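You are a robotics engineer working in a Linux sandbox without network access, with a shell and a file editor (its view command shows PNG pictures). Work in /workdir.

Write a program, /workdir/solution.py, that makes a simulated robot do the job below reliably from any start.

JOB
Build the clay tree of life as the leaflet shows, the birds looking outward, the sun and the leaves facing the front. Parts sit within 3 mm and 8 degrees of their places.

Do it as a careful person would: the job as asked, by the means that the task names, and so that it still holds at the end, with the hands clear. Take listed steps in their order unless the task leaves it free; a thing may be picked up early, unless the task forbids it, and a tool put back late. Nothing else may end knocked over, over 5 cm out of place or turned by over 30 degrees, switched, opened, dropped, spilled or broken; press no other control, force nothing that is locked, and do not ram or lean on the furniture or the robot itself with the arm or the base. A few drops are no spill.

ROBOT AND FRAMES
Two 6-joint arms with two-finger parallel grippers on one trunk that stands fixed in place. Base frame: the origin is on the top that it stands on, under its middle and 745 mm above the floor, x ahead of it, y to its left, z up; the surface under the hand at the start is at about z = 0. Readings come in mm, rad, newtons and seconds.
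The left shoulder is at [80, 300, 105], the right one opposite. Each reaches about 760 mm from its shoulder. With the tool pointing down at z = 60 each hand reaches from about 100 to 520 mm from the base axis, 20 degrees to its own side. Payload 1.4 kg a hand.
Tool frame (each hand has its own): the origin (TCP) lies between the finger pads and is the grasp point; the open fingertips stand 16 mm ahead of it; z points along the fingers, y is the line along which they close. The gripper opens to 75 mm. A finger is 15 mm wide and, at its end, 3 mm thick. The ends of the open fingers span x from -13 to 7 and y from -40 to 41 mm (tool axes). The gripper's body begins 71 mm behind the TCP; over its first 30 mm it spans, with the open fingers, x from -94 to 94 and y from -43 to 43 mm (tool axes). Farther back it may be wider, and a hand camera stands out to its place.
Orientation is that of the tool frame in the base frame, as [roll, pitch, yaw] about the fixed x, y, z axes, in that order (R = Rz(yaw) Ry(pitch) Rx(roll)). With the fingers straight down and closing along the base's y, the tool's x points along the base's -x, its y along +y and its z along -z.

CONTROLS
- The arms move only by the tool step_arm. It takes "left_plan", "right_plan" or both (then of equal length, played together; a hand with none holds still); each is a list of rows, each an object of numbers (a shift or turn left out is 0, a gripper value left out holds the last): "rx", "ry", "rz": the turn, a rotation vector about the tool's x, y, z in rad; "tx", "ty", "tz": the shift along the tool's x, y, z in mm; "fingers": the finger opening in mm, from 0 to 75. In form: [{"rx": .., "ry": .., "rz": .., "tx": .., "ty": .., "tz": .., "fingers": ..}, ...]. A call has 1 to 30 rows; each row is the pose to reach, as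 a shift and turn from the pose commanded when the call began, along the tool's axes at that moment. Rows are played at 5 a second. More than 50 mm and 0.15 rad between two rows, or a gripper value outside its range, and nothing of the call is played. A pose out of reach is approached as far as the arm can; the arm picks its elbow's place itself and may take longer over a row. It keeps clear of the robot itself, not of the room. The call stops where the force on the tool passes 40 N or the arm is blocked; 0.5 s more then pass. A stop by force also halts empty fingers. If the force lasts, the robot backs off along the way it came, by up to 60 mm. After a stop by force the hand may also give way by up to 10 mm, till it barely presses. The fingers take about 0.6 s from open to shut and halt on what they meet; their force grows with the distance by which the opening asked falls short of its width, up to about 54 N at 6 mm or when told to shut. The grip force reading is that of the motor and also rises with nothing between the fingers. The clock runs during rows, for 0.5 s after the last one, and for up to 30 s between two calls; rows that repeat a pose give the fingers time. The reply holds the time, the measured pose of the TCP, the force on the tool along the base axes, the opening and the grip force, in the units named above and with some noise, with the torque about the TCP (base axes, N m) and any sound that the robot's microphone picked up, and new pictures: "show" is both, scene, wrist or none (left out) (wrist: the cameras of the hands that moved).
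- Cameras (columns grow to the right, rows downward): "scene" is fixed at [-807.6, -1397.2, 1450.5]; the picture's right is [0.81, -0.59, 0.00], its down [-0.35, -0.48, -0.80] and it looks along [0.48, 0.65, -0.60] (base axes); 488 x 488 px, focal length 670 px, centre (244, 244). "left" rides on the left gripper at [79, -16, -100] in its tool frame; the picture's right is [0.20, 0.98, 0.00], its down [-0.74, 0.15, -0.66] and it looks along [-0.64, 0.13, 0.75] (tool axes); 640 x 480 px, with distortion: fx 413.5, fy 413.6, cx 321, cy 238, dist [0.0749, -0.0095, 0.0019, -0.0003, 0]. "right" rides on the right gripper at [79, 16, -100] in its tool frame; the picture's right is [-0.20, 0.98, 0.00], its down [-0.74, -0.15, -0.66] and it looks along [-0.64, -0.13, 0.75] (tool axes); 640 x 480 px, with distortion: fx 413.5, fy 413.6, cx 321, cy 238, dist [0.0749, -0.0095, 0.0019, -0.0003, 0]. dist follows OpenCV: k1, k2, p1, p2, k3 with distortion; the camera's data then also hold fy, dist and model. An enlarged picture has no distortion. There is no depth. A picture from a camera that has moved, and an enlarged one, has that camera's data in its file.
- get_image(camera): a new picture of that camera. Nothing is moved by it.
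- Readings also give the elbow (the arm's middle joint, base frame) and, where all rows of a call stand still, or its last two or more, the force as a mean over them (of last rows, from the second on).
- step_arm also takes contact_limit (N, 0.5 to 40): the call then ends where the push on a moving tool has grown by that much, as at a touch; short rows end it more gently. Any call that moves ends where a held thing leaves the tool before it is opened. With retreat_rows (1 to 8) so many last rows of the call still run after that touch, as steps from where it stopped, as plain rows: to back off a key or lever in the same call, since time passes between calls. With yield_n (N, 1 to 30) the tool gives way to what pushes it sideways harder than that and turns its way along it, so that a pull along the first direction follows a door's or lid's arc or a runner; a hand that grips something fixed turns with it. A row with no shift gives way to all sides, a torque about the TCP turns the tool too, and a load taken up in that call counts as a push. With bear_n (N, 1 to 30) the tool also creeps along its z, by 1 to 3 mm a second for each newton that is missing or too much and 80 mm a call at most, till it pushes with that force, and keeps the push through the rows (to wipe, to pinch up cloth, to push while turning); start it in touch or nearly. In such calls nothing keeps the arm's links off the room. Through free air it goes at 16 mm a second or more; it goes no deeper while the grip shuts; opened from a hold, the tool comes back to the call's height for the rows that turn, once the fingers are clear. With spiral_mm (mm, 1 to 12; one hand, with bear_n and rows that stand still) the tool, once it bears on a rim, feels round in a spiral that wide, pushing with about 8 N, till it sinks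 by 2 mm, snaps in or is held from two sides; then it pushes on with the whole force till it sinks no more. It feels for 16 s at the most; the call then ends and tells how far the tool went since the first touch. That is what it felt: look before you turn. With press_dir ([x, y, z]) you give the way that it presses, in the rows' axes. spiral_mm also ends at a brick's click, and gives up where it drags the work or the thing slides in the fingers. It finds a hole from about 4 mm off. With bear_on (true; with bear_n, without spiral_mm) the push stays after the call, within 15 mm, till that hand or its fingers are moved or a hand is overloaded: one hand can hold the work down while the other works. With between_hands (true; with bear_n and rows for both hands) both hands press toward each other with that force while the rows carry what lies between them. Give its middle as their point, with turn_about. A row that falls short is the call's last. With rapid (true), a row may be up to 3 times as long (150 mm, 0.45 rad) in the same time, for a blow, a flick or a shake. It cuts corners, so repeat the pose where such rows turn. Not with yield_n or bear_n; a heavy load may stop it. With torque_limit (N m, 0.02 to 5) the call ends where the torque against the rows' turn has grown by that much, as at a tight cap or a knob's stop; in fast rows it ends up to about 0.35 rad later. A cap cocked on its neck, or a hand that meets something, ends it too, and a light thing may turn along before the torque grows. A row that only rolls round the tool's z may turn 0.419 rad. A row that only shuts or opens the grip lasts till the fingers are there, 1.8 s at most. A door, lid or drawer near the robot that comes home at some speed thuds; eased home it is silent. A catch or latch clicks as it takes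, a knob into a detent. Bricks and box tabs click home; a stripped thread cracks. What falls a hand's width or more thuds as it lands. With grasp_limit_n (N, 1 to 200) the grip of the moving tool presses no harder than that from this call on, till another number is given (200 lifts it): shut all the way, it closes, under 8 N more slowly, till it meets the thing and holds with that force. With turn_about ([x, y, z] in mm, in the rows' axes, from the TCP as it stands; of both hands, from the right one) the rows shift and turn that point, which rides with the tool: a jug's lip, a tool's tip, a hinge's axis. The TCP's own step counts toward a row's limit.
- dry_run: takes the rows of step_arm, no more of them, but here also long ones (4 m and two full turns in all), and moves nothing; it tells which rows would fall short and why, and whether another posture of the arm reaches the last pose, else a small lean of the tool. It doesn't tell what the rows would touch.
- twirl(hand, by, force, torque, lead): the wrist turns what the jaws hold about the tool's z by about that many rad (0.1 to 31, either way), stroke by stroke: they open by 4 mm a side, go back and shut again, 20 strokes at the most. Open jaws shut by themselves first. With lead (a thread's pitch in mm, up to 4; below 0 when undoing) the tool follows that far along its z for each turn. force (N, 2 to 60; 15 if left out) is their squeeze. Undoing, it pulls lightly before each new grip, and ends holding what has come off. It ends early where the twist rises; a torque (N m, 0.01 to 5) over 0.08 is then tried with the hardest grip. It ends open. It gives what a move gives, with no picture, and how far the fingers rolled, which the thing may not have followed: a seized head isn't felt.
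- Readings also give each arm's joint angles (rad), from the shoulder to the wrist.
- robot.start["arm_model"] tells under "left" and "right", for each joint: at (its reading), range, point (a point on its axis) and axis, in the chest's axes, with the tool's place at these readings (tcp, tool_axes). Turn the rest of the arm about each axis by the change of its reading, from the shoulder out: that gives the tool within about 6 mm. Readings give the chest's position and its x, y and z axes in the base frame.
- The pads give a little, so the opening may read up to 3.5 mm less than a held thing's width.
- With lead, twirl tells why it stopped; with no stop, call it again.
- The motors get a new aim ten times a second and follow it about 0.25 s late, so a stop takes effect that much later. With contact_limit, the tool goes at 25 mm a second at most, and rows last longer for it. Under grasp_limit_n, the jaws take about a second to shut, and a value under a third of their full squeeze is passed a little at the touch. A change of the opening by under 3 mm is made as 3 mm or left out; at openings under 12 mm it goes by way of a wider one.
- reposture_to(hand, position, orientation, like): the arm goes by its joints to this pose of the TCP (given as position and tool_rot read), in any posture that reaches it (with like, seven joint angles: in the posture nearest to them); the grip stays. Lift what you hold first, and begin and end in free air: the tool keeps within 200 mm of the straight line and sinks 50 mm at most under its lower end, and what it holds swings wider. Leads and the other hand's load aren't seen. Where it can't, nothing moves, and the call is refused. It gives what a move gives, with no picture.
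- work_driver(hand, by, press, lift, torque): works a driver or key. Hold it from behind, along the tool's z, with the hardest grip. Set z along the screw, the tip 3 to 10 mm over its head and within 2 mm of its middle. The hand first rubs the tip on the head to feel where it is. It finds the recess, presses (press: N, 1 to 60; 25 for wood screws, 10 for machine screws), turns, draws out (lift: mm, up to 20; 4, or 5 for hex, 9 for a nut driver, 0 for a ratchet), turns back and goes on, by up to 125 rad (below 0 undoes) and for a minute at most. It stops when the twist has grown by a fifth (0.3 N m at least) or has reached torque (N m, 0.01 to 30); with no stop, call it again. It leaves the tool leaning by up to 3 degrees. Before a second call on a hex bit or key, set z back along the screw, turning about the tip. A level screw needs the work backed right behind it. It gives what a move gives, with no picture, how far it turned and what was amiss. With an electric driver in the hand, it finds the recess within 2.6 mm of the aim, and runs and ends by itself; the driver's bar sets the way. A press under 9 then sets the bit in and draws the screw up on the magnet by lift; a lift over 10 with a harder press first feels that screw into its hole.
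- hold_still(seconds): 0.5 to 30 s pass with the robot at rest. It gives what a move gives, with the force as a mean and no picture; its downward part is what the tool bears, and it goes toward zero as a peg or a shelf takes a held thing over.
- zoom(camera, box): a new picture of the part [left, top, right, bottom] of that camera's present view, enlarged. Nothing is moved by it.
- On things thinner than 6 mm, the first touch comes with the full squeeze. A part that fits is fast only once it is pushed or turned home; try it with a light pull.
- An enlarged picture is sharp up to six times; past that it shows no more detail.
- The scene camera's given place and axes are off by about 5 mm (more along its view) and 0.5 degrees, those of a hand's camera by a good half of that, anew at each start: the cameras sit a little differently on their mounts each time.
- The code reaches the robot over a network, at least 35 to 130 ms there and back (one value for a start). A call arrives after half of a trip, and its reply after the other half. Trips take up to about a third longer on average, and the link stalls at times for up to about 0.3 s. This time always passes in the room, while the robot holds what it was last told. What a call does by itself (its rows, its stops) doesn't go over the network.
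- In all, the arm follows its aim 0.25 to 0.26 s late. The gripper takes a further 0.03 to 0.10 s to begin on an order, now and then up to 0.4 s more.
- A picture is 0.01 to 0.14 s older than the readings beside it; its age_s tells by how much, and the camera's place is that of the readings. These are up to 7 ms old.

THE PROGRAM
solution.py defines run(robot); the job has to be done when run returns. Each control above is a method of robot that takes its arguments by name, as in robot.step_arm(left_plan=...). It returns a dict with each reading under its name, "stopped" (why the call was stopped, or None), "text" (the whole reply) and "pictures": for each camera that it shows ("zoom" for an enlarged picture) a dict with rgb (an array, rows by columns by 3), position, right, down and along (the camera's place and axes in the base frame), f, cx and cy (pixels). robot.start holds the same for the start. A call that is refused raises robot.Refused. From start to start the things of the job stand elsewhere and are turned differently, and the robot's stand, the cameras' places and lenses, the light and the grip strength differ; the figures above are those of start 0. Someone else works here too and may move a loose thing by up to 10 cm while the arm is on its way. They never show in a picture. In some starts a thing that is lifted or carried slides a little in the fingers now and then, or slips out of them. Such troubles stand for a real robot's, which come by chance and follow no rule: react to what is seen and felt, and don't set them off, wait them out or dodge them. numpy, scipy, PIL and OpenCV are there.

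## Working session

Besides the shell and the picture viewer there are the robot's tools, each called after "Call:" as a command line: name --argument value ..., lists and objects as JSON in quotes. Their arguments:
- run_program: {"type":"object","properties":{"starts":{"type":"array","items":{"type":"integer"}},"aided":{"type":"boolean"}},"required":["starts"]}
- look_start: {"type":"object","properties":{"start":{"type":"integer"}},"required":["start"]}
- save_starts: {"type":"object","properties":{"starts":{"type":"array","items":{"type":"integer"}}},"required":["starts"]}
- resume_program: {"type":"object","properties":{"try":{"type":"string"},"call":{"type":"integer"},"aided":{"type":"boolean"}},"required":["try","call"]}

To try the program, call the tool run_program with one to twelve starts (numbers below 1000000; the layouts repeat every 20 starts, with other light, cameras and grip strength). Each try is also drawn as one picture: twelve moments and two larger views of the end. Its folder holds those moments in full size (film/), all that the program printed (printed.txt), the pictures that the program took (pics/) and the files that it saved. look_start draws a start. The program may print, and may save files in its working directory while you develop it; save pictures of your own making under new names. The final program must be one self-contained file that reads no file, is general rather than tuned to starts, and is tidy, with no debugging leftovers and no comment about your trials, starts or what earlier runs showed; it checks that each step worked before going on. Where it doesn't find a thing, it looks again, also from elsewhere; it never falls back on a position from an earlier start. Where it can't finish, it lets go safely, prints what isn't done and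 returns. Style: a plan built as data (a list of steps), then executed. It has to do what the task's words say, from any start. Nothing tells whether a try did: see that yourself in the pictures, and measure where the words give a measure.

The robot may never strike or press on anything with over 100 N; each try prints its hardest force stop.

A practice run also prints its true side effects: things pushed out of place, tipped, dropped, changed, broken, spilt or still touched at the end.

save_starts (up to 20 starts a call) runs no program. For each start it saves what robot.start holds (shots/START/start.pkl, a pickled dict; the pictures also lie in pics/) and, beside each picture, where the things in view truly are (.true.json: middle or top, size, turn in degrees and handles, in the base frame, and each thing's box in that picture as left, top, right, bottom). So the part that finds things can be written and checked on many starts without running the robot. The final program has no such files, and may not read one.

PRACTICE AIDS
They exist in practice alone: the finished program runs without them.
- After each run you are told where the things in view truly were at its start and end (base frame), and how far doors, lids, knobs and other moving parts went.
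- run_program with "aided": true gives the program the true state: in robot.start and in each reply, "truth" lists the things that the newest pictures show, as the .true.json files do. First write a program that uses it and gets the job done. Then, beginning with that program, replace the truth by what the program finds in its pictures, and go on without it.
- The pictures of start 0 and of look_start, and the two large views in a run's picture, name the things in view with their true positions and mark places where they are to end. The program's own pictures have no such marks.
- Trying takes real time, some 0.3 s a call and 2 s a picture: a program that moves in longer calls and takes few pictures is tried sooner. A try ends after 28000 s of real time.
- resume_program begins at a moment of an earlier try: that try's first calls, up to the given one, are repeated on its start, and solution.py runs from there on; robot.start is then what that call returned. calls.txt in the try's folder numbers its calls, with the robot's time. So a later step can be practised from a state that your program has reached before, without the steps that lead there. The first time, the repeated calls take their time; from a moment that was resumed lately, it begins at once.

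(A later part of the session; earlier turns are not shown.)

```bash
cd /workdir; cat src/e_arm.py src/f_room.py
```

```text
# --------------------------------------------------------------------------- the arms

JOINTS = [0, 1, 3, 4, 5, 6]                                   # the third reading is of a fixed joint
FRICTION = np.array([6.5, 3.5, 17.5, 13, 11.5, 12]) * 1e-3    # rad by which each joint trails its command,
LOAD_FRICTION = np.array([0, 2.1, 0, 0, 0, 0]) * 1e-3         # and more for each N m that it bears
BACKLASH = np.array([1.5, .5, .2, .3, .8, .4]) * 1e-3         # rad by which each link trails its motor
SAG = np.array([0, 1.2, 1, 10, 10, 0]) * 1e-3                 # rad by which each link gives to 1 N m
DROOP = np.array([0, 3, 4.5, 11, 12, 0]) * 1e-10              # rad for each mm^3 of clay held and mm of its lever
LINK_DOUBT = np.diag([.6, .6, .5, .002, .002, .002]) ** 2     # what no reading tells of a camera's pose, mm and rad
MASSES = np.array([1.4, 1.0, .45, .4, .8])
JOINT_MARGIN = .06
OPEN = 75.0
SHORTFALLS = 'out of reach', "would meet the robot's body"


class Setback(Exception):
    """A step went wrong in a way that a new attempt may mend."""


def hand_turn(yaw, pitch, roll=0):
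    """The tool pointing down, then leaning by pitch with its fingertips toward yaw, and sideways by roll."""
    return about(Z, yaw) @ about(-Y, pitch) @ about(X, roll + 0 * yaw) @ np.diag([-1., 1, -1])


# A finger's sections: the place along the tool's z, where it begins and ends along x, and its thickness.
FINGER = np.array([(-60, -94, 7, 23), (-47, -94, 7, 20), (-33, -50, 7, 14.9), (-15, -29.2, 7, 7.2), (1, -18.2, 7, 4),
                   (15.5, -5.3, 5.4, 2.9)])


@cache
def hand_shape(gap, side):
    """The gripper as a camera sees it."""
    def finger(sign):
        rings = [[(x, sign * (gap / 2 + y), z) for x, y in [(front, 0), (front, thick), (back, thick), (back, 0)][::sign]]
                 for z, back, front, thick in FINGER]
        return skin([[np.mean(rings[0], 0)] * 4] + rings + [[np.mean(rings[-1], 0)] * 4], 'dark')

    rails, faces, paint = block('dark', [(0, 0, 0, -84), (52, 45, 0, -84), (52, 45, 0, -58), (0, 0, 0, -58)])
    return Shape(finger(1), finger(-1), (rails - 43 * X, faces, paint),
                 lathe('dark', 8, [(0, -240), (34, -240), (34, -84), (0, -84)], -44 * X),
                 knob('dark', (88, -18 * side, -110), 19))


@cache
def hand_spheres(gap, side):
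    """Spheres (x, y, z, radius) that fill the gripper and its camera."""
    spheres = []
    for z in (14.5, 10.5, 6, 1, -5, -12, -20, -29, -39, -51):
        back, front, thick = (np.interp(z, FINGER[:, 0], column) for column in FINGER.T[1:])
        row = np.linspace(back + thick / 2, front - thick / 2, int((front - back) / max(thick, 5)) + 2)
        spheres += [(x, sign * (gap + thick) / 2, z, thick / 2) for x in row for sign in (1, -1)]
    spheres += [(x, y, -71, 13) for x in (-84, -64, -44, -24, -4) for y in (-34, -17, 0, 17, 34)]
    spheres += [(-44, 0, z, 30) for z in (-100, -125, -150)] + [(-80, 0, -95, 18), (86, -17 * side, -108, 20)]
    spheres += [(x, -side * (x + 44) / 7.6, -114, 7) for x in (-5, 10, 25, 40, 55)]
    return np.array(spheres)


class Chain:
    """An arm's kinematics as the robot tells them, for many postures at once."""

    def __init__(self, model, chest):
        self.rest = np.array(model['at'])[JOINTS]
        self.low, self.high = np.array(model['range'])[JOINTS].T
        self.pivots = chest(np.array(model['point'])[JOINTS])
        self.axes = unit(np.array(model['axis'])[JOINTS]) @ chest.R.T
        self.tool = chest * Pose.from_axes(model['tcp'], model['tool_axes'])
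        self.cross = np.cross(np.eye(3), self.axes[:, None])

    def forward(self, q):
        """The tool's pose, and a point on each joint's axis with that axis."""
        change = (np.asarray(q) - self.rest)[..., None, None]
        turns = np.eye(3) + np.sin(change) * self.cross + (1 - np.cos(change)) * (self.cross @ self.cross)
        link, pivots, axes = Pose(np.zeros(np.shape(q)[:-1] + (3,))), [], []
        for j, (pivot, axis) in enumerate(zip(self.pivots, self.axes)):
            link = link * Pose(pivot - turns[..., j, :, :] @ pivot, turns[..., j, :, :])
            pivots.append(link.p + link.R @ pivot)
            axes.append(link.R @ axis)
        return link * self.tool, np.stack(pivots, -2), np.stack(axes, -2)

    def load(self, q):
        """The torque of the arm's own weight at each joint, N m."""
        tool, pivots, axes = self.forward(q)
        centres = np.concatenate([(pivots[..., 1:4, :] + pivots[..., 2:5, :]) / 2, pivots[..., 4:5, :],
                                  tool([-30, 0, -110])[..., None, :]], -2)
        borne = np.triu(np.ones((6, 5)), -1) * MASSES
        moment = borne @ centres - borne.sum(1)[:, None] * pivots
        return 9.81e-3 * (np.cross(moment, -Z) * axes).sum(-1)

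    def solve(self, goal, near=None, margin=0.0):
        """Joint angles for tool poses, and by how much each is missed (mm, or 1/200 rad)."""
        if near is None:
            towards = goal.p - 130 * goal.up - self.pivots[0]
            swing = np.arctan2(towards[..., 1], towards[..., 0])
            twist = np.arctan2(-goal.R[..., 0, 1], goal.R[..., 1, 1])
            near = self.rest + np.multiply.outer(swing, np.eye(6)[0] * self.axes[0, 2]) + np.multiply.outer(
                wrap(twist - swing, 2 * np.pi), np.eye(6)[5] * self.axes[5, 2])
        q = np.clip(near + 0 * goal.p[..., :1], self.low + margin, self.high - margin)
        for damping in (900, 400, 100, 25, 25, 9, 9, 4, 4, 1, 1, 1, 1, 1):
            tool, pivots, axes = self.forward(q)
            error = np.concatenate([goal.p - tool.p, 200 * turn_vector(goal.R @ tool.R.swapaxes(-1, -2))], -1)
            if length(error).max() < .002:
                break
            slopes = np.concatenate([np.cross(axes, tool.p[..., None, :] - pivots), 200 * axes], -1)
            normal = slopes @ slopes.swapaxes(-1, -2) + damping * np.eye(6)
            step = np.linalg.solve(normal, slopes @ error[..., None])[..., 0]
            step /= np.maximum(np.abs(step).max(-1, keepdims=True) / .5, 1)
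            q = np.clip(q + step, self.low + margin, self.high - margin)
        return q, length(error)


class Calibration:
    """Where links and hand camera truly are, in the frame of the mat's grid, for given motor angles."""

    SPREAD = np.r_[[.03] * 6, [.4] * 3, [.006] * 3, [.001, .0005, .001, .003, .003, .001], [15] * 3, .02, .02, .5]

    def __init__(self, chain, mount):
        self.chain, self.told_mount, self.seen_mount, self.samples = chain, mount, mount, []
        self.use(np.zeros(len(self.SPREAD)))

    def use(self, values):
        self.values = values
        self.offsets, shift, twist, sag, place, lean = np.split(values * self.SPREAD, [6, 9, 12, 18, 21])
        self.sag = SAG + sag
        self.mount = Pose(shift, turn(twist)) * self.seen_mount
        self.base = Pose(place).turned(turn(lean), self.chain.tool.p)

    def links(self, motors, play):
        return motors + self.offsets + self.sag * self.chain.load(motors) - BACKLASH * play

    def motors(self, links, play):
        return links - self.offsets - self.sag * self.chain.load(links - self.offsets) + BACKLASH * play

    def camera(self, motors, play):
        return self.base * self.chain.forward(self.links(motors, play))[0] * self.mount

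    def errors(self, samples=None):
        """How each view of the grid differs from what the arm tells, less whole squares: at the camera, at the mat."""
        motors, play, views = zip(*samples or self.samples)
        camera = self.camera(np.array(motors), np.array(play))
        shift = [view.camera.p for view in views] - camera.p
        twist = turn_vector([view.camera.R for view in views] @ camera.R.swapaxes(-1, -2))
        below = (shift + np.cross(twist, [view.reach for view in views]))[:, :2]
        return np.c_[shift[:, :2] + wrap(below, GRID) - below, shift[:, 2], twist], wrap(below, GRID)

    def camera_by_grid(self, motors, play, view):
        """A camera's pose as the arm tells it, bettered by its view of the grid where that agrees."""
        camera = self.camera(motors, play)
        if view:
            (step,), (below,) = self.errors([(motors, play, view)])
            if length(below) < 4:
                return camera.nudged(LINK_DOUBT @ np.linalg.solve(LINK_DOUBT + view.doubt, step), camera.p)
        return camera

    def fit(self, untied=0):
        """Fit the arm to the views of the grid, leaving out the x and y of the untied ones."""
        doubts = [view.doubt for *_, view in self.samples] + LINK_DOUBT
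        whiten = np.linalg.inv(np.linalg.cholesky(doubts + np.multiply.outer(untied, np.diag([1e6, 1e6, 0, 0, 0, 0]))))

        def misfit(values):
            self.use(values)
            return np.r_[rotated(whiten, self.errors()[0]).ravel(), values]

        self.use(least_squares(misfit, self.values, loss='soft_l1', max_nfev=12).x)

    def slide(self, by):
        self.use(self.values + np.r_[np.zeros(18), by, np.zeros(4)] / self.SPREAD)

    def find_mount(self, pictures, side):
        """Where the camera sits on the hand, from where the open fingertips show in its pictures."""
        pictures = [Picture(p.rgb, p.focal, p.centre, self.told_mount) for p in pictures]
        fingers = Fit(pictures, hand_shape(OPEN, side), Pose(), (3, 3, 3, .2, .2, .2), search=9, focus=(np.zeros(3), 50))
        self.seen_mount = fingers.pose.inverse() * self.told_mount

    def first_fit(self):
        """The grid tells places only to within a square: fit heights and turns first, then tie in view after view."""
        untied = np.ones(len(self.samples))
        self.fit(untied)
        self.slide(self.errors()[1][np.argmin([np.trace(view.doubt) for *_, view in self.samples])])
        while untied.any():
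            untied[np.where(untied, length(self.errors()[1]), np.inf).argmin()] = 0
            self.fit(untied)


class Arm:
    """One arm with its gripper and camera. Postures are true link angles, poses are in the mat's frame."""

    def __init__(self, robot, side):
        self.robot, self.side, self.sign, start = robot, side, 1 if side == 'left' else -1, robot.start
        self.chain = Chain(start['arm_model'][side], Pose.from_axes(start['chest position'], start['chest axes']))
        self.motors, self.play, self.bias = self.chain.rest, np.zeros(6), np.zeros(6)
        self.read(start)
        self.command = self.told
        self.lens = start['pictures'][side]
        self.calibration = Calibration(self.chain, self.told.inverse() * camera_of(self.lens))
        self.held = self.carrier = None

    def read(self, reply):
        self.reply, self.gap, self.squeeze = reply, reply[f'{self.side}_finger_gap'], reply[f'{self.side}_grip_force']
        self.told = Pose(reply[f'{self.side}_position'],
                         Rotation.from_euler('xyz', reply[f'{self.side}_tool_rot']).as_matrix())
        self.motors = self.chain.solve(self.told, np.array(reply[f'{self.side}_joint angles'])[JOINTS])[0]

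    @property
    def posture(self):
        return self.calibration.links(self.motors, self.play)

    @property
    def pose(self):
        return self.tool_at(self.posture)

    def emptied(self):
        twin = copy(self)
        twin.held = None
        return twin

    def tool_at(self, posture):
        return self.calibration.base * self.chain.forward(posture)[0]

    @property
    def camera(self):
        return self.pose * self.calibration.mount

    def nudge(self, step):
        """Correct where the hand is by what its camera shows close by."""
        self.calibration.base = self.calibration.base.nudged(step, self.pose.p)

    def forget_nudges(self):
        self.calibration.use(self.calibration.values)

    def solve(self, goal, near=None, margin=JOINT_MARGIN):
        return self.chain.solve(self.calibration.base.inverse() * goal, near, margin)

    def between(self, a, b, spacing=22):
        """Postures from a to b, by default a brisk row apart."""
        path = self.tool_at(np.linspace(a, b, 5))
        count = max(length(np.diff(path.p, axis=0)).sum() / spacing, 275 * np.abs(b - a).max() / spacing, 1)
        return np.linspace(a, b, int(np.ceil(count)) + 1)[1:]

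    def anchor(self):
        """Command a pose outright, so that later rows count from a pose that is known."""
        self.command = self.told
        self.read(self.robot.reposture_to(
            hand=self.side, position=self.command.p.tolist(), like=list(self.reply[f'{self.side}_joint angles']),
            orientation=Rotation.from_matrix(self.command.R).as_euler('xyz').tolist()))

    def send(self, poses, fingers=None, **options):
        """One call of rows to poses in the robot's own frame."""
        steps = self.command.inverse() * poses
        rows = [dict(zip(('tx', 'ty', 'tz', 'rx', 'ry', 'rz'), row))
                for row in np.c_[steps.p, turn_vector(steps.R)].tolist()]
        if fingers is not None:
            rows = [dict(row, fingers=float(fingers)) for row in rows]
        self.read(self.robot.step_arm(**{f'{self.side}_plan': rows}, **options))
        self.command = poses[-1]
        trouble = self.reply['stopped'] or next((words for words in SHORTFALLS if words in self.reply['text']), None)
        if trouble:
            self.anchor()
            raise Setback(f'the {self.side} arm stopped: {trouble}')

    def run_through(self, commands, fingers=None):
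        """Command motor angles row by row, with more rows where a step would be too long."""
        commands = np.vstack([self.chain.solve(self.command, self.motors)[0], commands])
        commands = np.clip(commands, self.chain.low + .003, self.chain.high - .003)
        poses = self.chain.forward(commands)[0]
        parts = np.ceil(np.maximum(length(np.diff(poses.p, axis=0)) / 46, poses[:-1].angle_to(poses[1:]) / 8) + 1e-9)
        rows = np.vstack([np.linspace(a, b, int(n) + 1)[1:] for a, b, n in zip(commands, commands[1:], parts)])
        for chunk in np.array_split(rows, -(-len(rows) // 30)):
            self.send(self.chain.forward(chunk)[0], fingers)

    def friction(self):
        return FRICTION + LOAD_FRICTION * np.abs(self.chain.load(self.motors))

    def trim(self, postures):
        """What to add to the motors' aims: what was learnt of their errors, and a lead against the load in the hand."""
        if not self.held:
            return self.bias
        tool, pivots, axes = self.chain.forward(postures)
        levers = (np.cross(tool.p[..., None, :] - pivots, -Z) * axes).sum(-1)
        return self.bias - DROOP * self.held.shape.volume * levers

    def plays_along(self, postures):
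        """Which side of its backlash each joint is on at each of some postures, passed one after the other."""
        plays, last = [self.play], self.posture
        for posture in postures:
            moved = np.abs(posture - last) > 6e-4
            plays.append(np.where(moved, np.sign(posture - last), plays[-1]))
            last = np.where(moved, posture, last)
        return np.array(plays[1:])

    def sweep(self, postures, fingers=None):
        """A brisk move through postures, the commands leading by what friction will hold back."""
        plays = self.plays_along(postures)
        aims = self.calibration.motors(postures, plays) + self.trim(postures)
        lead = plays * self.friction()
        self.run_through(np.vstack([aims + lead, aims[-1] + lead[-1], aims[-1] + lead[-1], aims[-1]]), fingers)
        self.play = plays[-1]

    def inch(self, goal, pace=2.5, learn=True):
        """A slow straight move in small surges, which keep the joints from sticking; returns how far it is off."""
        start = self.pose
        count = int(np.ceil(max(length(goal.p - start.p), 2 * start.angle_to(goal)) / (4 * pace) + 1e-9))
        postures, miss = self.solve(start.towards(goal, np.arange(1, count + 1) / count), self.posture, 0)
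        if miss.max() > 2:
            raise Setback(f'the {self.side} arm cannot reach that far')
        plays = self.plays_along(postures)
        aims = self.calibration.motors(postures, plays)
        surge = np.where(plays == 0, 1, plays) * self.friction()
        line = aims + self.trim(postures)
        beats = [(aim, push * 1.25) for aim, push in zip(line, surge)] + [(line[-1], surge[-1] * k) for k in (1.25, 1.1)]
        self.run_through([aim + sign * push for aim, push in beats for sign in (1, 1, -1, -1)] + [line[-1]])
        self.play = plays[-1]
        if learn:
            self.bias = np.clip(self.bias + .45 * (aims[-1] - self.motors), -.04, .04)
        return self.pose.p - goal.p

    def settle(self, goal, within, tries=3):
        """Go straight to a pose in free air, and try again while it is missed by more than within (mm, or x, y, z)."""
        for _ in range(tries):
            if length(self.inch(goal) / within) < 1:
                return

    def set_fingers(self, opening, **options):
        self.send(Pose([self.command.p] * 3, [self.command.R] * 3), opening, **options)

    def release(self, opening):
        """Let what is held rest where it is, and open the fingers."""
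        self.held = None
        self.run_through([self.motors + self.bias] * 3, opening)

    def placed(self, data):
        """A picture of this hand's camera, at the camera's true place."""
        told = camera_of(data) * self.calibration.told_mount.inverse()
        self.motors = self.chain.solve(told, self.motors)[0]
        picture = Picture.of(data, self.calibration.camera(self.motors, self.play))
        picture.hands = [(hand_shape(round(self.gap), self.sign), self.calibration.mount.inverse())]
        return picture

    def look(self):
        return self.placed(self.robot.get_image(camera=self.side)['pictures'][self.side])

    def look_at(self, points, most=4.0):
        """An enlarged picture of the part of the view that holds some points."""
        lens, size = self.lens, np.array(self.lens['rgb'].shape[1::-1])
        local = self.camera.inverse()(points)
        uv = [lens['cx'], lens['cy']] + lens['f'] * local[:, :2] / np.maximum(local[:, 2:], 1)
        span = size * np.clip((np.ptp(uv, axis=0) / size).max(), 1 / most, .98)
        corner = np.clip((uv.min(0) + uv.max(0) - span) / 2, 0, size - span)
        box = np.r_[corner, corner + span].astype(int).tolist()
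        return self.placed(self.robot.zoom(camera=self.side, box=box)['pictures']['zoom'])


# --------------------------------------------------------------------------- what is where, and ways round it

CLUTTER = 115.0     # mm to which things beside the work may reach
UPWARD = np.array([0, -2.4, -.6, 0, 0, 0]) * 1e-3     # rad for each joint that raise a hand by about 1 mm
MAST = 65.0         # mm round the robot's middle, and behind it, that its mast takes up


def arm_spheres(arm, postures, gap):
    """Centres (postures x spheres x 3) and radii of spheres that fill an arm; its base and upper arm come first."""
    tool, pivots, _ = arm.chain.forward(postures)
    weights = np.vstack([np.linspace(np.eye(6)[a], np.eye(6)[a + 1], n, endpoint=False)
                         for a, n in ((0, 2), (1, 6), (2, 6), (3, 2), (4, 1))])
    hand = hand_spheres(round(gap), arm.sign)
    if arm.held:
        hand = np.r_[hand, np.insert(arm.held.place(thinned(arm.held.shape.cloud, 9)), 3, 1, axis=1)]
    centres = np.concatenate([weights @ pivots, tool(hand[:, :3])], 1)
    return arm.calibration.base(centres), np.r_[[55] * 2, [42] * 6, [38] * 6, [42] * 3, hand[:, 3]]


class Thing:
    """A part, a rack or the trunk. Its place counts from its carrier: another thing, a hand, or else the mat."""

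    def __init__(self, kind, place):
        self.kind, self.place, self.carrier, self.seat = kind, place, None, None

    @property
    def shape(self):
        return SHAPES[self.kind]

    @property
    def pose(self):
        return self.carrier.pose * self.place if self.carrier else self.place

    def put(self, pose, carrier=None):
        self.carrier, self.place = carrier, carrier.pose.inverse() * pose if carrier else pose

    def nudge(self, step):
        self.put(self.pose.nudged(step, self.pose.p), self.carrier)

    @property
    def cloud(self):
        return self.pose(self.shape.cloud)

    def box(self, margin):
        """The corners of a box round it."""
        return self.pose(list(product(*zip(self.shape.points.min(0) - margin, self.shape.points.max(0) + margin))))


def with_carriers(body):
    return [body] + with_carriers(body.carrier) if body else []


class Room:
    """The things on the mat and round it, and the arms among them."""

    def __init__(self, arms):
        self.arms, self.things, self.racks, self.mat = arms, [], [], Thing('mat', Pose())
        self.floor = 175.0                            # the hands stay this high while the things' places are unknown
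        self.area = np.array([[0, -500], [420, 500]])  # round it the leaflet leans and other things may stand
        self.spots = []                               # points all over the mat
        self.chance = np.random.default_rng(0)

    def other(self, arm):
        return self.arms[arm is self.arms[0]]

    def obstacles(self, *without):
        standing = [t.cloud for t in self.things + self.racks if {*without, *self.arms}.isdisjoint(with_carriers(t))]
        return cKDTree(np.vstack(standing + [-1e3 * Z]), balanced_tree=False)

    def screens(self, *without):
        """Everything that may hide something from a camera, as (shape, pose)."""
        hands = [(hand_shape(round(arm.gap), arm.sign), arm.pose) for arm in self.arms if arm not in without]
        return hands + [(t.shape, t.pose) for t in self.things + self.racks if t not in without]

    def clearance(self, arm, postures, obstacles, gap, company=True, sink=0):
        """How near an arm and what it holds come to anything at each posture.

        Without company the other arm doesn't count, and the mat counts as lower by sink.
        """
        postures = np.atleast_2d(postures)
        if len(postures) > 60:
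            return np.concatenate([self.clearance(arm, some, obstacles, gap, company, sink)
                                   for some in np.array_split(postures, 2)])
        centres, radii = arm_spheres(arm, postures, gap)
        own = length(centres[:, 17:, None] - centres[:, None, :6]) - radii[17:, None] - radii[:6]
        free = own.min((1, 2)) - 15
        if company:
            other = self.other(arm)
            theirs, their_radii = arm_spheres(other, other.posture[None], other.gap)
            apart = (cdist(centres.reshape(-1, 3), theirs[0]) - their_radii).min(1).reshape(len(postures), -1)
            free = np.minimum(free, (apart - radii).min(1) - 25)
        centres, radii = centres[:, 5:], radii[5:]
        near = obstacles.query(centres, distance_upper_bound=110)[0]
        x, y, z = np.moveaxis(centres, -1, 0)
        behind = .4 * z - .92 * (x - self.area[1, 0])
        beside = np.maximum(np.minimum(y - self.area[0, 1], self.area[1, 1] - y), z - CLUTTER)
        near[:, 3:] = np.min([near, z - self.floor + sink, behind, beside, np.hypot(x.clip(0), y) - MAST], 0)[:, 3:]
        return np.minimum(free, (near - radii).min(1))

    def way(self, arm, goal, gap, company=True):
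        """Postures that lead to a goal well clear of everything, or None."""
        ends, obstacles = np.array([arm.posture, goal]), self.obstacles()
        tightest, places = self.clearance(arm, ends, obstacles, gap, company) - 2, arm.tool_at(ends).p

        def free(a, b):
            """Near an end there may be as little room as there, and from there on it must grow."""
            postures = arm.between(a, b, 12)
            need = (tightest + np.where(tightest < 0, max(growth, .6), growth) * cdist(arm.tool_at(postures).p, places)).min(1)
            return all((self.clearance(arm, postures[k::2], obstacles, gap, company) > np.minimum(need[k::2], wide)).all()
                       for k in range(min(len(postures), 2)))

        if tightest[1] < -2:
            return None
        for wide, growth, tries in ((25, .4, 60), (22, .15, 120), (15, .05, 200)):
            route = self.connect(arm, ends, free, tries)
            if route:
                return np.vstack([arm.between(a, b) for a, b in zip(route, route[1:])])

    def connect(self, arm, ends, free, tries):
        """Grow routes from both ends, mostly upward, till two of them can be joined: the corners of that route."""
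        routes = [[ends[0]]], [[ends[1]]]
        if free(*ends):
            return list(ends)
        for k in range(tries):
            own, others = routes[k % 2], routes[1 - k % 2]
            route = own[self.chance.integers(len(own)) if k % 6 > 3 else 0]
            lift, stray = ((30, 70, 130, 200)[k // 2], 0) if k < 8 else self.chance.uniform(0, [120, .3])
            corner = route[-1] + lift * UPWARD + stray * self.chance.normal(0, 1, 6)
            corner += stray * self.chance.uniform(0, 2, 6) * (others[0][0] - corner)
            corner = np.clip(corner, arm.chain.low + JOINT_MARGIN, arm.chain.high - JOINT_MARGIN)
            if free(route[-1], corner):
                own.append(route + [corner])
                for other in sorted(others, key=lambda other: np.abs(other[-1] - corner).max())[:4]:
                    if free(corner, other[-1]):
                        return (own[-1] + other[::-1])[::1 - 2 * (k % 2)]

    def try_travel(self, arm, goal, fingers=OPEN, check=None):
        """Take an arm to a posture, if need be after getting the other one out of its way. False if no way is free.

        check is called before the last stretch.
        """
        if fingers and fingers < arm.gap - 3:
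            arm.set_fingers(fingers)
        gap = max(arm.gap, fingers or 0)
        way = self.way(arm, goal, gap)
        if way is None and self.way(arm, goal, gap, company=False) is not None:
            self.park(self.other(arm))
            way = self.way(arm, goal, gap)
        if way is None:
            return False
        last = np.argmax(length(arm.tool_at(way).p - arm.tool_at(goal).p) < 140)
        if check and last > 2:
            arm.sweep(way[:last], fingers)
            way = way[last:]
            check()
        arm.sweep(way, fingers)
        return True

    def travel(self, arm, goal, fingers=None, check=None):
        if not self.try_travel(arm, goal, fingers, check):
            raise Setback(f'the {arm.side} arm finds no free way')

    def park(self, arm):
        """Fold an arm up high on its own side."""
        obstacles = self.obstacles()
        for swing, lean in product((.25, .6, 0, -.3), (-.35, -.6)):
            goal = np.array([swing * arm.sign * arm.chain.axes[0, 2], lean, 1.55, 1.25, np.pi / 2, 0])
            way = self.way(arm, goal, arm.gap) if self.clearance(arm, goal, obstacles, OPEN)[0] > 25 else None
            if way is not None:
                return arm.sweep(way)
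        raise Setback(f'the {arm.side} arm cannot be put out of the way')

    def tour(self, arm, spots, need, count):
        """Take a camera to high places, each chosen to show the spots that most need it; need is used up."""
        postures = self.chance.uniform([-.6, -.7, .8, 1.0, 1.0, -1.9], [1.2, .7, 2.0, 1.46, 2.14, 1.9], (2500, 6))
        postures[:, 0] *= -arm.sign * arm.chain.axes[0, 2]
        postures = postures[arm.tool_at(postures).p[:, 2] > 190]
        postures = postures[self.clearance(arm, postures, self.obstacles(), OPEN) > 22]
        cameras = arm.tool_at(postures) * arm.calibration.mount
        local = cameras.inverse()(spots)
        column, row = (local[..., k] / np.maximum(local[..., 2], 1) for k in (0, 1))
        free = (row > -.52) & (np.abs(column) < np.interp(row, (-.24, -.05, .3, .31), (.7, .2, .2, -1)))
        worth = free * np.minimum((330 / length(local)) ** 2 * cameras.p[:, 2:] / length(local), .7)
        for _ in range(count):
            k = np.argmax(worth @ need * (1 - .06 * np.abs(postures - arm.posture).max(1)))
            if self.try_travel(arm, postures[k]):
                need *= 1 - worth[k]
                yield arm.look()
            worth[k] = 0

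    def view(self, arm, target, distances, cost, avoid):
        """Take a hand's camera to where it sees a point best; cost rates the lines of sight. False if none will do.

        avoid lists postures of the other arm that must stay free; the first must not block the view.
        """
        yaw, pitch, roll, row, distance = combinations(range(-180, 180, 15), range(-10, 60, 10), (-25, 0, 25),
                                                       (-.45, -.2, .05), distances)
        turns, mount = hand_turn(yaw, pitch, roll), arm.calibration.mount
        sight = rotated(turns @ mount.R, unit(np.outer(row, Y) + Z)) * distance[:, None]
        postures, miss = arm.solve(Pose(target - sight - turns @ mount.p, turns))
        rating = cost(sight) + np.abs(roll) / 100 + .3 * np.abs(postures - arm.posture).max(1)
        obstacles, other = self.obstacles(), self.other(arm)
        theirs, their_radii = arm_spheres(other.emptied(), np.array(avoid), other.gap)

        def fits(k):
            line = target - np.outer(np.arange(35, distance[k] - 40, 5), unit(sight[k]))
            centres, radii = arm_spheres(arm, postures[k][None], OPEN)
            return (obstacles.query(line)[0].min() > 7 and (cdist(line, theirs[0]) - their_radii).min() > 7
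                    and self.clearance(arm, postures[k], obstacles, OPEN, company=False)[0] > 20
                    and all((cdist(centres[0], some) - their_radii - radii[:, None]).min() > 55 for some in theirs))

        places = filter(fits, [k for k in np.argsort(rating) if miss[k] < 1][:800])
        return any(self.try_travel(arm, postures[k]) for k in islice(places, 6))
```

```bash
cd /workdir; grep -vE "stops so far: ., the hardest at 40 N'\]" runs/022_start6/log.txt | awk -F'[][]' '$2>=286 && $2<=292' | cut -c1-220 | head -30; echo ...;  grep -vE "stops so far: ., the hardest at 40 N'\]" runs/022_start6/log.txt | awk -F'[][]' '$2>=373 && $2<=400' | cut -c1-220 | head -60; echo ...; grep -vE "stops so far: ., the hardest at 40 N'\]" runs/022_start6/log.txt | awk -F'[][]' '$2>=596 && $2<=620' | cut -c1-200 | head -60
```

```text
[286]   sweep right 19 off [-0.7 -0.8 1.2]
[286]   found trunk [353.1 95.5 -0. ] yaw 0.03 tilt 0.00
[286]   found apple [462.8 -222.4  13.7] yaw -112.34 tilt 94.07
[286]   found long bough [480.5 315.6  0.2] yaw 0.04 tilt 0.04
[286] area [[298.1 -393.6]
[286]   built pear [-0.2 -0.2 0. ] tilt 0.15 yaw -0.00 world [319.4 135.7 20. ]
[286] STATE c286 call 286 real 1080 cpu 85 {'reposture_to': 1, 'step_arm': 869, 'get_image': 98, 'zoom': 18}
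[286] STEP apple
[286] TAKE apple [462.8 -222.4  13.7] right yaw 73 w 6.00 at [-3. -1.8 -7. ] pitch 90 roll 0 cost 8.21 lies 94.07 
[287]   fingers 20.00 gap 19.70 force 0.00
[288]   sweep right 14 off [-2.4 -2.6 0.2]
[289]  fit#200 apple 0.75 d [-0.7 0.1 -0.5] [-2.1 1.8 0.5]
[290]   inch right off [1.3 -1.6 0.6] deg 0.42 F [0.4 -0.3 0.3]
[291]   inch right off [-0.6 1.2 10.6] deg 1.05 F [-1.7 2.  4. ]
[292]   inch right off [0.7 1.3 10.1] deg 1.24 F [-4.1 0.9 6.2]
...
[373]   sweep right 27 off [ 9.7 -2. -13.6]
[373]   found trunk [353.1 95.6  0. ] yaw 0.01 tilt 0.00
[373]   found apple [424.1 -285.1  22.7] yaw -142.62 tilt 129.77
[373]   found long bough [480.5 315.6  0.2] yaw 0.04 tilt 0.06
[373] area [[298.1 -393.6]
[373]   built pear [-0.2 -0.2 0. ] tilt 0.15 yaw -0.00 world [319.4 135.7 20. ]
[373] STATE c373 call 373 real 1569 cpu 118 {'reposture_to': 1, 'step_arm': 1290, 'get_image': 124, 'zoom': 19}
[373] STEP apple
[373] TAKE apple [424.1 -285.1  22.7] right yaw -4 w 6.00 at [1.9 0.5 -7. ] pitch 90 roll 0 cost 7.30 lies 129.77 
[374]   fingers 20.00 gap 19.50 force 0.10
[375]   sweep right 12 off [-3.3 -4.3 -18.7]
[376]  fit#241 apple 0.67 d [-0.1 -0.5 -0.5] [1.4 -0.6 2.7]
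[377]   inch right off [-8.  2.7 -3.1] deg 5.06 F [-6.  4.9 18.1]
[378]   inch right off [-4.8 -2.2 -0.3] deg 3.75 F [-2.8 3.9 20.3]
[379]   inch right off [-2.3 -11.7  2.4] deg 3.84 F [-1.7 -1.3 14.9]
[380]   inch right off [2.5 1.7 -6.3] deg 1.61 F [-2.5 2.2 8.4]
[381]   inch right off [2.6 1.2 -6.5] deg 1.71 F [1.2 1.5 6.8]
[382]   inch right off [2.4 0.9 -6.1] deg 1.37 F [1.5 0.1 3.2]
[383]   inch right off [-1.4 -1.8 -5.1] deg 0.82 F [0.7 0.7 0.4]
[384]   inch right off [-2.5 -1.3 -5.1] deg 0.75 F [0.1 -0.7 -0.1]
[385]   inch right off [-4.7 -3.3 -6.5] deg 1.15 F [0.  0.5 -1.5]
[386]   fingers 0 gap 0.00 force 0.00
[387]   fingers None gap 0.00 force 0.00
[387] PRINT Setback: the fingers did not close on the apple.
[387] STATE c387 call 387 real 1777 cpu 139 {'reposture_to': 1, 'step_arm': 1458, 'get_image': 124, 'zoom': 20}
[388]   fingers None gap 75.00 force 0.00
[389]   fingers None gap 0.00 force 0.10
[390]   inch right off [-5.8 -2.7 -6.4] deg 1.92 F [2.3 0.4 -0.8]
[391]   inch right off [-4.8 -2.5 -6. ] deg 1.91 F [-0.5 -0.8 -0.9]
[391] STEP apple
[391] TAKE apple [424. -285.4  22.5] right yaw -3 w 6.00 at [1.9 0.5 -7. ] pitch 90 roll 0 cost 7.30 lies 130.74 
[392]   sweep right 2 off [-2.3 -3.9 -2.5]
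[393]  fit#243 apple 0.14 d [0.1 -4.3 2.6] [1.1 -1.8 0.2]
[393]  fit#244 apple 0.15 d [-0.1 -3.  3.1] [0.8 -3.2 5.7]
[393]  HUNT apple 0.25 turned 60.96
[393] PRINT Setback: the apple is not where it was.
[393] STATE c393 call 393 real 1838 cpu 164 {'reposture_to': 1, 'step_arm': 1489, 'get_image': 124, 'zoom': 21}
[394]   fingers None gap 75.00 force 0.10
[395]   fingers None gap 19.90 force 0.00
[396]   sweep left 1 off [-1.4 -0.4 0.2]
[397]   sweep right 13 off [-4.3 0.6 -1.8]
[398]   sweep left 24 off [1.5 0.6 0.7]
[400]   sweep left 13 off [0.9 -2.3 1.2]
...
[596]   sweep right 19 off [-1.3 2.2 1.4]
[596]   found trunk [353.  95.5 -0. ] yaw -0.05 tilt 0.00
[596]   found long bough [464.4 244.4 -0.1] yaw 40.23 tilt 0.28
[596] area [[298.1 -393.6]
[596]   built pear [-0.2 -0.2 0. ] tilt 0.15 yaw -0.00 world [319.3 135.7 20. ]
[596]   built apple [-0.1 -0.2 0.7] tilt 0.07 yaw 0.00 world [319.1 55.5 20.7]
[596] STATE c596 call 596 real 2671 cpu 208 {'reposture_to': 1, 'step_arm': 2214, 'get_image': 176, 'zoom': 35}
[596] STEP long bough
[596] TAKE long bough [464.4 244.4 -0.1] left yaw -50 w 37 at [-0.  1.4 15. ] pitch 45 roll 0 cost 4.45 lies 0.28 
[597]   fingers 51.00 gap 51.00 force 0.00
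[598]   sweep left 13 off [-1.5 1.1 2.3]
[599]  fit#373 long bough 0.79 d [1.3 -0.4 0.4] [-0.1 0.  0. ]
[600]   inch left off [-1.  0.4 1.9] deg 0.29 F [1.4 0.5 1.7]
[601]   inch left off [-2.3 12.2 13. ] deg 3.80 F [-2.5 3.1 11.3]
[602]   inch left off [-0.2 11.6 13.2] deg 3.71 F [-6.3 4. 17.3]
[603]   inch left off [0.4 11. 11.9] deg 3.69 F [-4.1 4.9 22.5]
[604]   inch left off [-0. 10.5 12.7] deg 3.60 F [-4.6 3.9 22.1]
[605]   inch left off [-0.1 10.1 12.4] deg 3.77 F [-6.7 3.5 26. ]
[606]   inch left off [-0.2 10. 12.3] deg 3.79 F [-2.3 2.3 24.6]
[607]   fingers 0 gap 0.00 force 25.00
[608]   fingers None gap 0.00 force 24.90
[608] PRINT Setback: the fingers did not close on the long bough.
[608] STATE c608 call 608 real 2817 cpu 209 {'reposture_to': 1, 'step_arm': 2358, 'get_image': 176, 'zoom': 36}
[609]   fingers None gap 0.00 force 24.90
[611]   inch left off [-1.6 -9.2 -15.4] deg 2.85 F [0.5 0.5 4.1]
[612]   inch left off [ 0.7 -9.4 -14.4] deg 2.91 F [2. -0.4 4.5]
[613]   inch left off [-7.1 -11.8 -23.2] deg 3.72 F [2.2 0.3 0.3]
[614] text step_arm ['stops so far: 1, the hardest at 40 N', 'stopped in row 5 (left hand): the force on the tool passed its limit at 40 N (the readings are from after the stop); the commanded pose is
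[615] PRINT Setback: the left arm stopped: stopped in row 5 (left hand): the force on the tool passed its limit at 40 N (the readings are from after the stop); the commanded pose is now the measured o
[615] STATE c615 call 615 real 2884 cpu 209 {'reposture_to': 5, 'step_arm': 2421, 'get_image': 176, 'zoom': 36}
[616]   fingers None gap 14.10 force 0.00
[617]   inch left off [-1.3 -10.5 -11.5] deg 3.59 F [3.8 0. 3.4]
[618]   inch left off [ 0.6 -15.1 -7.7] deg 4.08 F [3. -0.1 6.4]
[619]   inch left off [-4.4 -14.4 -12.4] deg 3.75 F [-0.3 -1.  1.3]
[620]   inch left off [-2.4 -14.4 -7.9] deg 4.32 F [0.2 -0.1 3.4]
```

```bash
cd /workdir; cat dev/hooks.py dev/x_slip.py dev/slip.sh dev/go.sh dev/build.sh; ls dev; head -c 1500 runs/022_start6/truth.txt; wc runs/022_start6/truth.txt
```

```text
# ======== dev hooks (never in the final program)
import sys, re, pickle, time, traceback, io, glob, os
TIMES=Counter(); LOG=[]; CALLS=[0]; T0=time.time()
class Counting:
    def __init__(s,robot): s.r=robot; s.start=robot.start; s.Refused=robot.Refused
    def __getattr__(s,name):
        if name.startswith('__'): raise AttributeError(name)
        f=getattr(s.r,name)
        def call(**kw):
            CALLS[0]+=1; t0=time.time(); r=f(**kw); s.clock=r.get('clock'); TIMES[name]+=time.time()-t0
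            for t in r.get('truth') or []:
                key=(t['name'],); now=(tuple(t.get('centre',())),t.get('yaw'),t.get('tilt'))
                if now not in TRUTH.setdefault(key,[])[-2:] and 'centre' in t: TRUTH[key].append(now); _truth.append(f"[{CALLS[0]}] {t['name']} {now}")
            extra=[l for l in r['text'].split('\n') if not re.match(r'(clock|(left|right)_[a-z_ ]*|chest [a-z]*|picture.*|truth|(left|right) joints allow.*):',l)]
            if name not in('get_image','zoom') and extra: note('text',name,extra)
            return r
        return call
_txt=[]; TRUTH={}; _truth=[]
def note(*a):
    f=lambda x: np.array2string(x,precision=1,suppress_small=True,max_line_width=200,separator=' ').replace('[ ','[').replace('  ',' ') if isinstance(x,np.ndarray) else f'{x:.2f}' if isinstance(x,(float,np.floating)) else str(x)
    _txt.append(f'[{CALLS[0]}] '+' '.join(map(f,a)))
def flush():
    open('truth.txt','w').write('\n'.join(_truth)+'\n')
    open('log.txt','w').write('\n'.join(_txt)+'\n'); pickle.dump(LOG,open('log.pkl','wb'))
_placed=Arm.placed
def placed(self,data):
    p=_placed(self,data); p.call=CALLS[0]
    LOG.append(dict(t='pic',call=CALLS[0],side=self.side,data={k:v for k,v in data.items() if k!='rgb'},p=p.camera.p,R=p.camera.R,tp=self.pose.p,tR=self.pose.R,gap=self.gap,motors=self.motors,play=self.play,cmd=self.chain.solve(self.command,self.motors)[0]))
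    return p
Arm.placed=placed
_name=lambda s:next((k for k,v in SHAPES.items() if v is s),None) or next((('hand',g,sd) for sd in(1,-1) for g in range(80) if (g,sd) in _hands and _hands[g,sd] is s),None)
_hands={}; _hs=hand_shape
def hand_shape(g,sd): _hands[int(g),sd]=_hs(g,sd); return _hands[int(g),sd]
_pp=lambda P:(P.p,P.R)
_fit=Fit.__init__; QUIET=[False]
def fit_init(self,pictures,shape,guess,spread,others=(),search=4.0,focus=WHOLE):
    _fit(self,pictures,shape,guess,spread,others,search,focus)
    LOG.append(dict(t='fit',call=CALLS[0],kind=_name(shape),pics=[(getattr(p,'call',None),_pp(p.camera),[(_name(s),_pp(q)) for s,q in p.hands]) for p in pictures],guess=_pp(guess),pose=_pp(self.pose),spread=spread,search=search,focus=focus,score=self.score,scores=self.scores,others=[(_name(s),_pp(q)) for s,q in others],quiet=QUIET[0]))
    if not QUIET[0]: note(f' fit#{len(LOG)-1}',_name(shape),'/'.join(f'{s:.2f}' for s in self.scores),'d',self.pose(focus[0])-guess(focus[0]),np.degrees(turn_vector(self.pose.R@guess.R.T)))
Fit.__init__=fit_init
def after(cls,name,what):
    f=getattr(cls,name)
    def g(self,*a,**k):
        r=f(self,*a,**k); note(*what(self,r,*a,**k)); return r
    setattr(cls,name,g)
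after(Arm,'inch',lambda s,r,g,*a,**k:('  inch',s.side,'off',r,'deg',float(s.pose.angle_to(g)),'F',np.array(s.reply[s.side+'_force'])))
after(Arm,'set_fingers',lambda s,r,o,**k:('  fingers',o,'gap',s.gap,'force',s.reply[s.side+'_grip_force']))
def _off(a):
    c=copy(a.calibration); c.use(c.values); return a.pose.p-c.base(a.chain.forward(a.posture)[0].p)
after(Placing,'sight',lambda s,r,*a:(' SIGHT' if s.arm.held else ' CHECK','xy',s.error.p[:2],'over',s.error.p[2]-(s.seat.rise if s.arm.held else 0),'lean',np.degrees(s.error.up[:2]),'yaw',s.error.yaw,'offsets',_off(s.arm),_off(s.watcher),'gap',s.arm.gap,'chi',_chi()))
after(Placing,'view_tree',lambda s,r,*a:(' TREE',*(('yaw',wrap(s.bough.place.yaw,180),'at',s.bough.place.p,'lean',np.degrees(s.bough.pose.up[:2])) if s.bough else ()),*(('trunk',s.tree[0].pose.p,s.tree[0].pose.yaw) if s.tree else ()),'offsets',_off(s.arm),_off(s.watcher),'chi',_chi()))
_S=[None]; _si=Sightings.__init__
def sinit(s,*a): _S[0]=s; _si(s,*a)
Sightings.__init__=sinit
def _chi():
    out=[]
    for arm,thing,seen,pivot,w in _S[0].found: e=(arm.pose*seen).step_from(thing.pose,pivot); out.append(round(e@w@e))
    return '/'.join(map(str,out))
_hold=measure_hold
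def measure_hold(room,arm):
    b=arm.held.place; r=_hold(room,arm); d=arm.held.place.step_from(b,b.inverse().p); note(' HOLD',r,'moved',d[:3],np.degrees(d[3:]),'gap',arm.gap); return r
_hunt=hunt
def hunt(*a,**k):
    q=QUIET[0]; QUIET[0]=True; n=len(LOG)
    try: r=_hunt(*a,**k)
    finally: QUIET[0]=q; del LOG[n:]
    if not q: note(' HUNT',_name(a[1]),r.score,'turned',float(r.pose.angle_to(a[2])))
    return r
def _tg(c):
    t=c.target
    return ('none',) if t is None else ('HANDOVER at',c.arm.tool_at(c.arrival).p) if isinstance(t,Carry) else (t.support.kind,t.pose().p,'tilt',t.pose().tilt)
after(Job,'redirect',lambda s,r,*a:(' REDIRECT to',*_tg(s.carry),'cost',s.carry.cost))
after(Job,'fetch',lambda s,r,*a:(' TARGET',*_tg(s.carry),'as planned',bool(r)))
_print=print
def print(*a):
    note('PRINT',*a)
    if sys.exc_info()[0] and not isinstance(sys.exc_info()[1],Setback): note(traceback.format_exc())
    if not str(a[0]).startswith('Setback'): _print(*a)
_work=Job.work_on
def work_on(self,step):
    note('STEP',step.name); _work(self,step); save_state(self,str(len(self.built)-1) if step.name in self.built else f'c{CALLS[0]}')
Job.work_on=work_on
_clear=Job.get_clear
def get_clear(self): save_state(self,f'c{CALLS[0]}'); _clear(self)
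Job.get_clear=get_clear
after(Arm,'sweep',lambda s,r,P,*a:('  sweep',s.side,len(P),'off',s.pose.p-s.tool_at(P[-1]).p))
after(Placing,'arrive',lambda s,r:(' watcher at',s.watcher.pose(s.watcher.calibration.mount.p)-s.mouth,'own',s.arm.pose(s.arm.calibration.mount.p)-s.mouth))
_take=grip
def grip(room,c):
    yw=lambda g:round(np.degrees(np.arctan2(-g.R[0,1],g.R[1,1]))); g=c.thing.pose*c.grasp
    note('TAKE',c.thing.kind,c.thing.pose.p,c.arm.side,'yaw',yw(g),'w',c.width,'at',c.grasp(8*Z),'pitch',round(np.degrees(np.arccos(-c.grasp.up[2]))),'roll',round(np.degrees(np.arcsin(c.grasp.R[2,1]))),'cost',c.cost,'lies',c.thing.pose.tilt,'FROM HAND' if c.thing.carrier in room.arms else ''); return _take(room,c)
_survey=Job.survey
def survey(self,*a,**k):
    QUIET[0]=True
    try: return _survey(self,*a,**k)
    finally:
        QUIET[0]=False
        for t in self.room.things:
            if t not in self.built.values() or t.kind=='trunk': note('  found',t.kind,t.pose.p,'yaw',t.pose.yaw,'tilt',t.pose.tilt)
        note('area',self.room.area)
        for n,t in self.built.items():
            if t.seat: e=t.seat.error_of(t); note('  built',n,e.p,'tilt',e.tilt,'yaw',e.yaw,'world',t.pose.p)
        save_state(self,f'c{CALLS[0]}' if len(self.built)>1 else '0')
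Job.survey=survey
class _P(pickle.Pickler):
    def persistent_id(s,o):
        if isinstance(o,Counting): return 'robot'
        if isinstance(o,type) and globals().get(o.__name__) is o and o.__module__==Job.__module__: return o.__name__
        if isinstance(o,np.ndarray) and o.ndim==3 and o.dtype==np.uint8: return 'rgb'
def save_state(job,name):
    with open(f'state_{name}.pkl','wb') as f: _P(f).dump((CALLS[0],job))
    note('STATE',name,'call',CALLS[0],'real',round(time.time()-T0),'cpu',round(time.process_time()),{k:round(v) for k,v in TIMES.items()}); flush()
def load_state(path,robot):
    u=pickle.Unpickler
    class U(u):
        def persistent_load(s,k): return robot if k=='robot' else np.zeros((480,640,3),np.uint8) if k=='rgb' else globals()[k]
    CALLS[0],job=U(open(path,'rb')).load(); return job
_shift=shift_trunk
def shift_trunk(room,trunk,by): note('SHIFT',by); _shift(room,trunk,by); note(' shifted to',trunk.pose.p,trunk.pose.yaw)
# forced slip-outs: DROPS (from the cfg) = how many, or a list of step names
def tamper(job,robot):
    global PATIENCE
    PATIENCE=40; n=int(os.getcwd().split('start')[-1]); rng=np.random.default_rng(n); names=[s.name for s in PLAN]
    todo=set(DROPS(n,names)); note('DROPS',sorted(todo)); sw=Arm.sweep; tr=Room.travel; armed=[None]
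    def travel(s,arm,goal,fingers=None,check=None):
        st=job.remaining()[0].name if job.remaining() else None
        if arm.held and st in todo and arm.held.kind!='trunk':
            todo.discard(st); way=s.way(arm,goal,arm.gap)
            if way is None: s.park(s.other(arm)); way=s.way(arm,goal,arm.gap)
            k=int(np.clip(len(way)*rng.uniform(0,1),0,len(way)-2))
            if k: arm.sweep(way[:k])
            note('DROP',st,'at',arm.pose.p,k,'of',len(way))
            with suppress(Setback): arm.sweep(way[k:k+1],min(arm.gap+16,OPEN))
            with suppress(Setback): arm.set_fingers(0)
            raise Setback('forced slip')
        return tr(s,arm,goal,fingers,check)
    Room.travel=travel
#!/bin/sh
# slip.sh LAST 'python expression in n,names' [RUN/state.pkl]
cd /workdir; echo "LAST=$1; RESUME='$3'; DROPS=lambda n,names: $2" > /tmp/cfg.py; dev/build.sh /tmp/cfg.py dev/x_slip.py dev/x_go.py
#!/bin/sh
# go.sh LAST [RUN/state_N.pkl]
cd /workdir; echo "LAST=$1; RESUME='$2'" > /tmp/cfg.py; dev/build.sh /tmp/cfg.py ${X:-dev/x_go.py}
#!/bin/sh
# build.sh [experiment.py] : with an experiment the dev hooks are added
cd /workdir
if [ -n "$1" ]; then cat src/*.py dev/hooks.py "$@" > solution.py; else cat src/*.py > solution.py; fi
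python3 -m py_compile solution.py
base.py
build.sh
cal_data.py
ed.py
fake.py
fallen.py
fits.py
go.sh
grid.py
hooks.py
kcal.py
kcal2.py
keys.py
kin.py
lg.sh
lib0.py
lib1.py
mont.py
poses.py
py
r0.py
r1.py
r2.py
rect.py
refine.py
replay.py
show.py
sim.py
slip.sh
stub.py
t1.py
t_cand.py
t_cand2.py
t_fallen.py
t_find.py
t_pick.py
t_pinch.py
t_plan.py
t_shift.py
t_take.py
t_top.py
tab.py
vt.py
why.py
x_back.py
x_drop.py
x_dry.py
x_go.py
x_mix.py
x_slip.py
x_survey.py
[1] tree trunk ((330.0, 95.0, 90.0), -90.0, 0)
[1] long bough ((460.0, 315.0, 35.0), -90.0, 0)
[1] trunk bead ((330.0, 462.0, 29.0), -90.0, 0)
[1] short bough ((460.0, -260.0, 32.0), -90.0, 0)
[1] clay sun ((330.0, -342.0, 47.0), -90.0, 0)
[1] clay leaf ((330.0, 289.0, 37.0), -90.0, 0)
[1] pink clay flower ((245.0, 346.0, 33.0), -90.0, 0)
[1] candle holder ((245.0, 288.0, 29.0), -90.0, 0)
[1] yellow clay flower ((245.0, 404.0, 33.0), -90.0, 0)
[1] clay bird ((330.0, 347.0, 37.0), -90.0, 0)
[1] clay leaf ((245.0, -283.0, 37.0), -90.0, 0)
[1] yellow clay flower ((245.0, -168.0, 33.0), -90.0, 0)
[1] thin candle ((245.0, -342.0, 47.0), -90.0, 0)
[1] clay pear ((330.0, 404.0, 33.0), -90.0, 0)
[1] clay apple ((330.0, -284.0, 31.0), -90.0, 0)
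[1] teal t-shirt ((326.0, -512.0, 36.0), None, None)
[8] thin candle ((245.0, 462.0, 47.0), -90.0, 0)
[12] pink clay flower ((330.0, -168.0, 33.0), -90.0, 0)
[12] candle holder ((330.0, -226.0, 29.0), -90.0, 0)
[14] grey board ((360.0, 60.0, 14.0), -90.0, 0)
[18] clay bird ((245.0, -225.0, 37.0), -90.0, 0)
[73] clay pear ((330.0, 404.0, 62.0), -90.0, 1)
[74] clay pear ((348.0, 252.0, 82.0), -138.0, 6)
[75] clay pear ((272.0, 266.0, 23.0), -145.0, 118)
[150] candle holder ((244.0, 289.0, 29.0), -94.0, 0)
[150] clay pear ((272.0, 267.0, 23.0), -147.0, 118)
[151] candle holder ((244.0, 289.0, 29.0), -88.0, 2)
[151] clay pear ((272.0, 267.0, 23.0), -146.0, 118)
[154] candle holder ((244.0, 289.0, 29.0), -88.0, 1)
[155] candle holder ((244.0, 289.0,  293  2367 14868 runs/022_start6/truth.txt
```

```bash
cd /workdir; awk -F'[][]' '$2>=219 && $2<=480' runs/022_start6/truth.txt | cut -c1-100 | head -90
```

```text
[226] clay pear ((298.0, 135.0, 37.0), 135.0, 0)
[272] clay apple ((441.0, -228.0, 22.0), -16.0, 90)
[291] short bough ((461.0, -258.0, 34.0), -95.0, 9)
[292] short bough ((461.0, -258.0, 34.0), -96.0, 9)
[294] short bough ((462.0, -258.0, 34.0), -96.0, 9)
[297] short bough ((460.0, -258.0, 34.0), -99.0, 9)
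[298] clay pear ((299.0, 135.0, 37.0), 135.0, 0)
[301] short bough ((461.0, -258.0, 34.0), -100.0, 8)
[301] clay apple ((439.0, -227.0, 22.0), -16.0, 90)
[302] short bough ((460.0, -258.0, 34.0), -97.0, 9)
[303] short bough ((461.0, -260.0, 32.0), -96.0, 0)
[303] clay apple ((438.0, -229.0, 22.0), -16.0, 90)
[304] clay apple ((426.0, -234.0, 22.0), -16.0, 90)
[305] clay apple ((419.0, -237.0, 22.0), -10.0, 90)
[306] clay apple ((411.0, -241.0, 22.0), -12.0, 90)
[307] clay leaf ((245.0, -284.0, 37.0), -90.0, 0)
[307] clay apple ((405.0, -244.0, 22.0), -15.0, 90)
[308] clay leaf ((330.0, 289.0, 37.0), -90.0, 0)
[308] clay apple ((399.0, -246.0, 22.0), -16.0, 90)
[309] clay apple ((392.0, -249.0, 22.0), -21.0, 90)
[311] clay apple ((400.0, -287.0, 28.0), -55.0, 130)
[377] clay leaf ((330.0, 288.0, 37.0), -90.0, 0)
[377] clay leaf ((245.0, -284.0, 37.0), -90.0, 0)
[378] clay sun ((331.0, -342.0, 47.0), -90.0, 0)
[378] thin candle ((246.0, -342.0, 47.0), -90.0, 0)
[379] clay leaf ((246.0, -284.0, 37.0), -90.0, 0)
[380] clay leaf ((330.0, 288.0, 37.0), -90.0, 0)
[411] clay bird ((245.0, -225.0, 37.0), -18.0, 0)
[412] clay bird ((330.0, 347.0, 37.0), -90.0, 0)
[465] clay sun ((345.0, -343.0, 51.0), -97.0, 22)
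[465] clay leaf ((245.0, -284.0, 37.0), -90.0, 0)
[466] clay sun ((346.0, -343.0, 51.0), -97.0, 23)
[466] thin candle ((245.0, -342.0, 47.0), -90.0, 0)
[467] clay sun ((346.0, -342.0, 51.0), -97.0, 24)
[468] clay sun ((347.0, -343.0, 51.0), -98.0, 27)
[469] clay sun ((345.0, -344.0, 51.0), -100.0, 27)
[470] clay sun ((328.0, -342.0, 24.0), -92.0, 99)
[470] clay leaf ((244.0, -285.0, 37.0), -77.0, 4)
[471] clay sun ((329.0, -338.0, 22.0), -93.0, 106)
[471] clay leaf ((330.0, 288.0, 37.0), -90.0, 0)
[471] clay leaf ((244.0, -285.0, 37.0), -77.0, 0)
[474] clay leaf ((244.0, -285.0, 37.0), -75.0, 0)
[475] clay leaf ((330.0, 288.0, 37.0), -90.0, 0)
[475] clay leaf ((244.0, -285.0, 37.0), -74.0, 0)
[476] clay leaf ((244.0, -285.0, 37.0), -72.0, 2)
[477] clay leaf ((330.0, 288.0, 37.0), -90.0, 0)
[477] clay leaf ((244.0, -285.0, 37.0), -70.0, 1)
[479] clay leaf ((244.0, -285.0, 37.0), -65.0, 0)
[480] clay leaf ((330.0, 288.0, 37.0), -90.0, 0)
```

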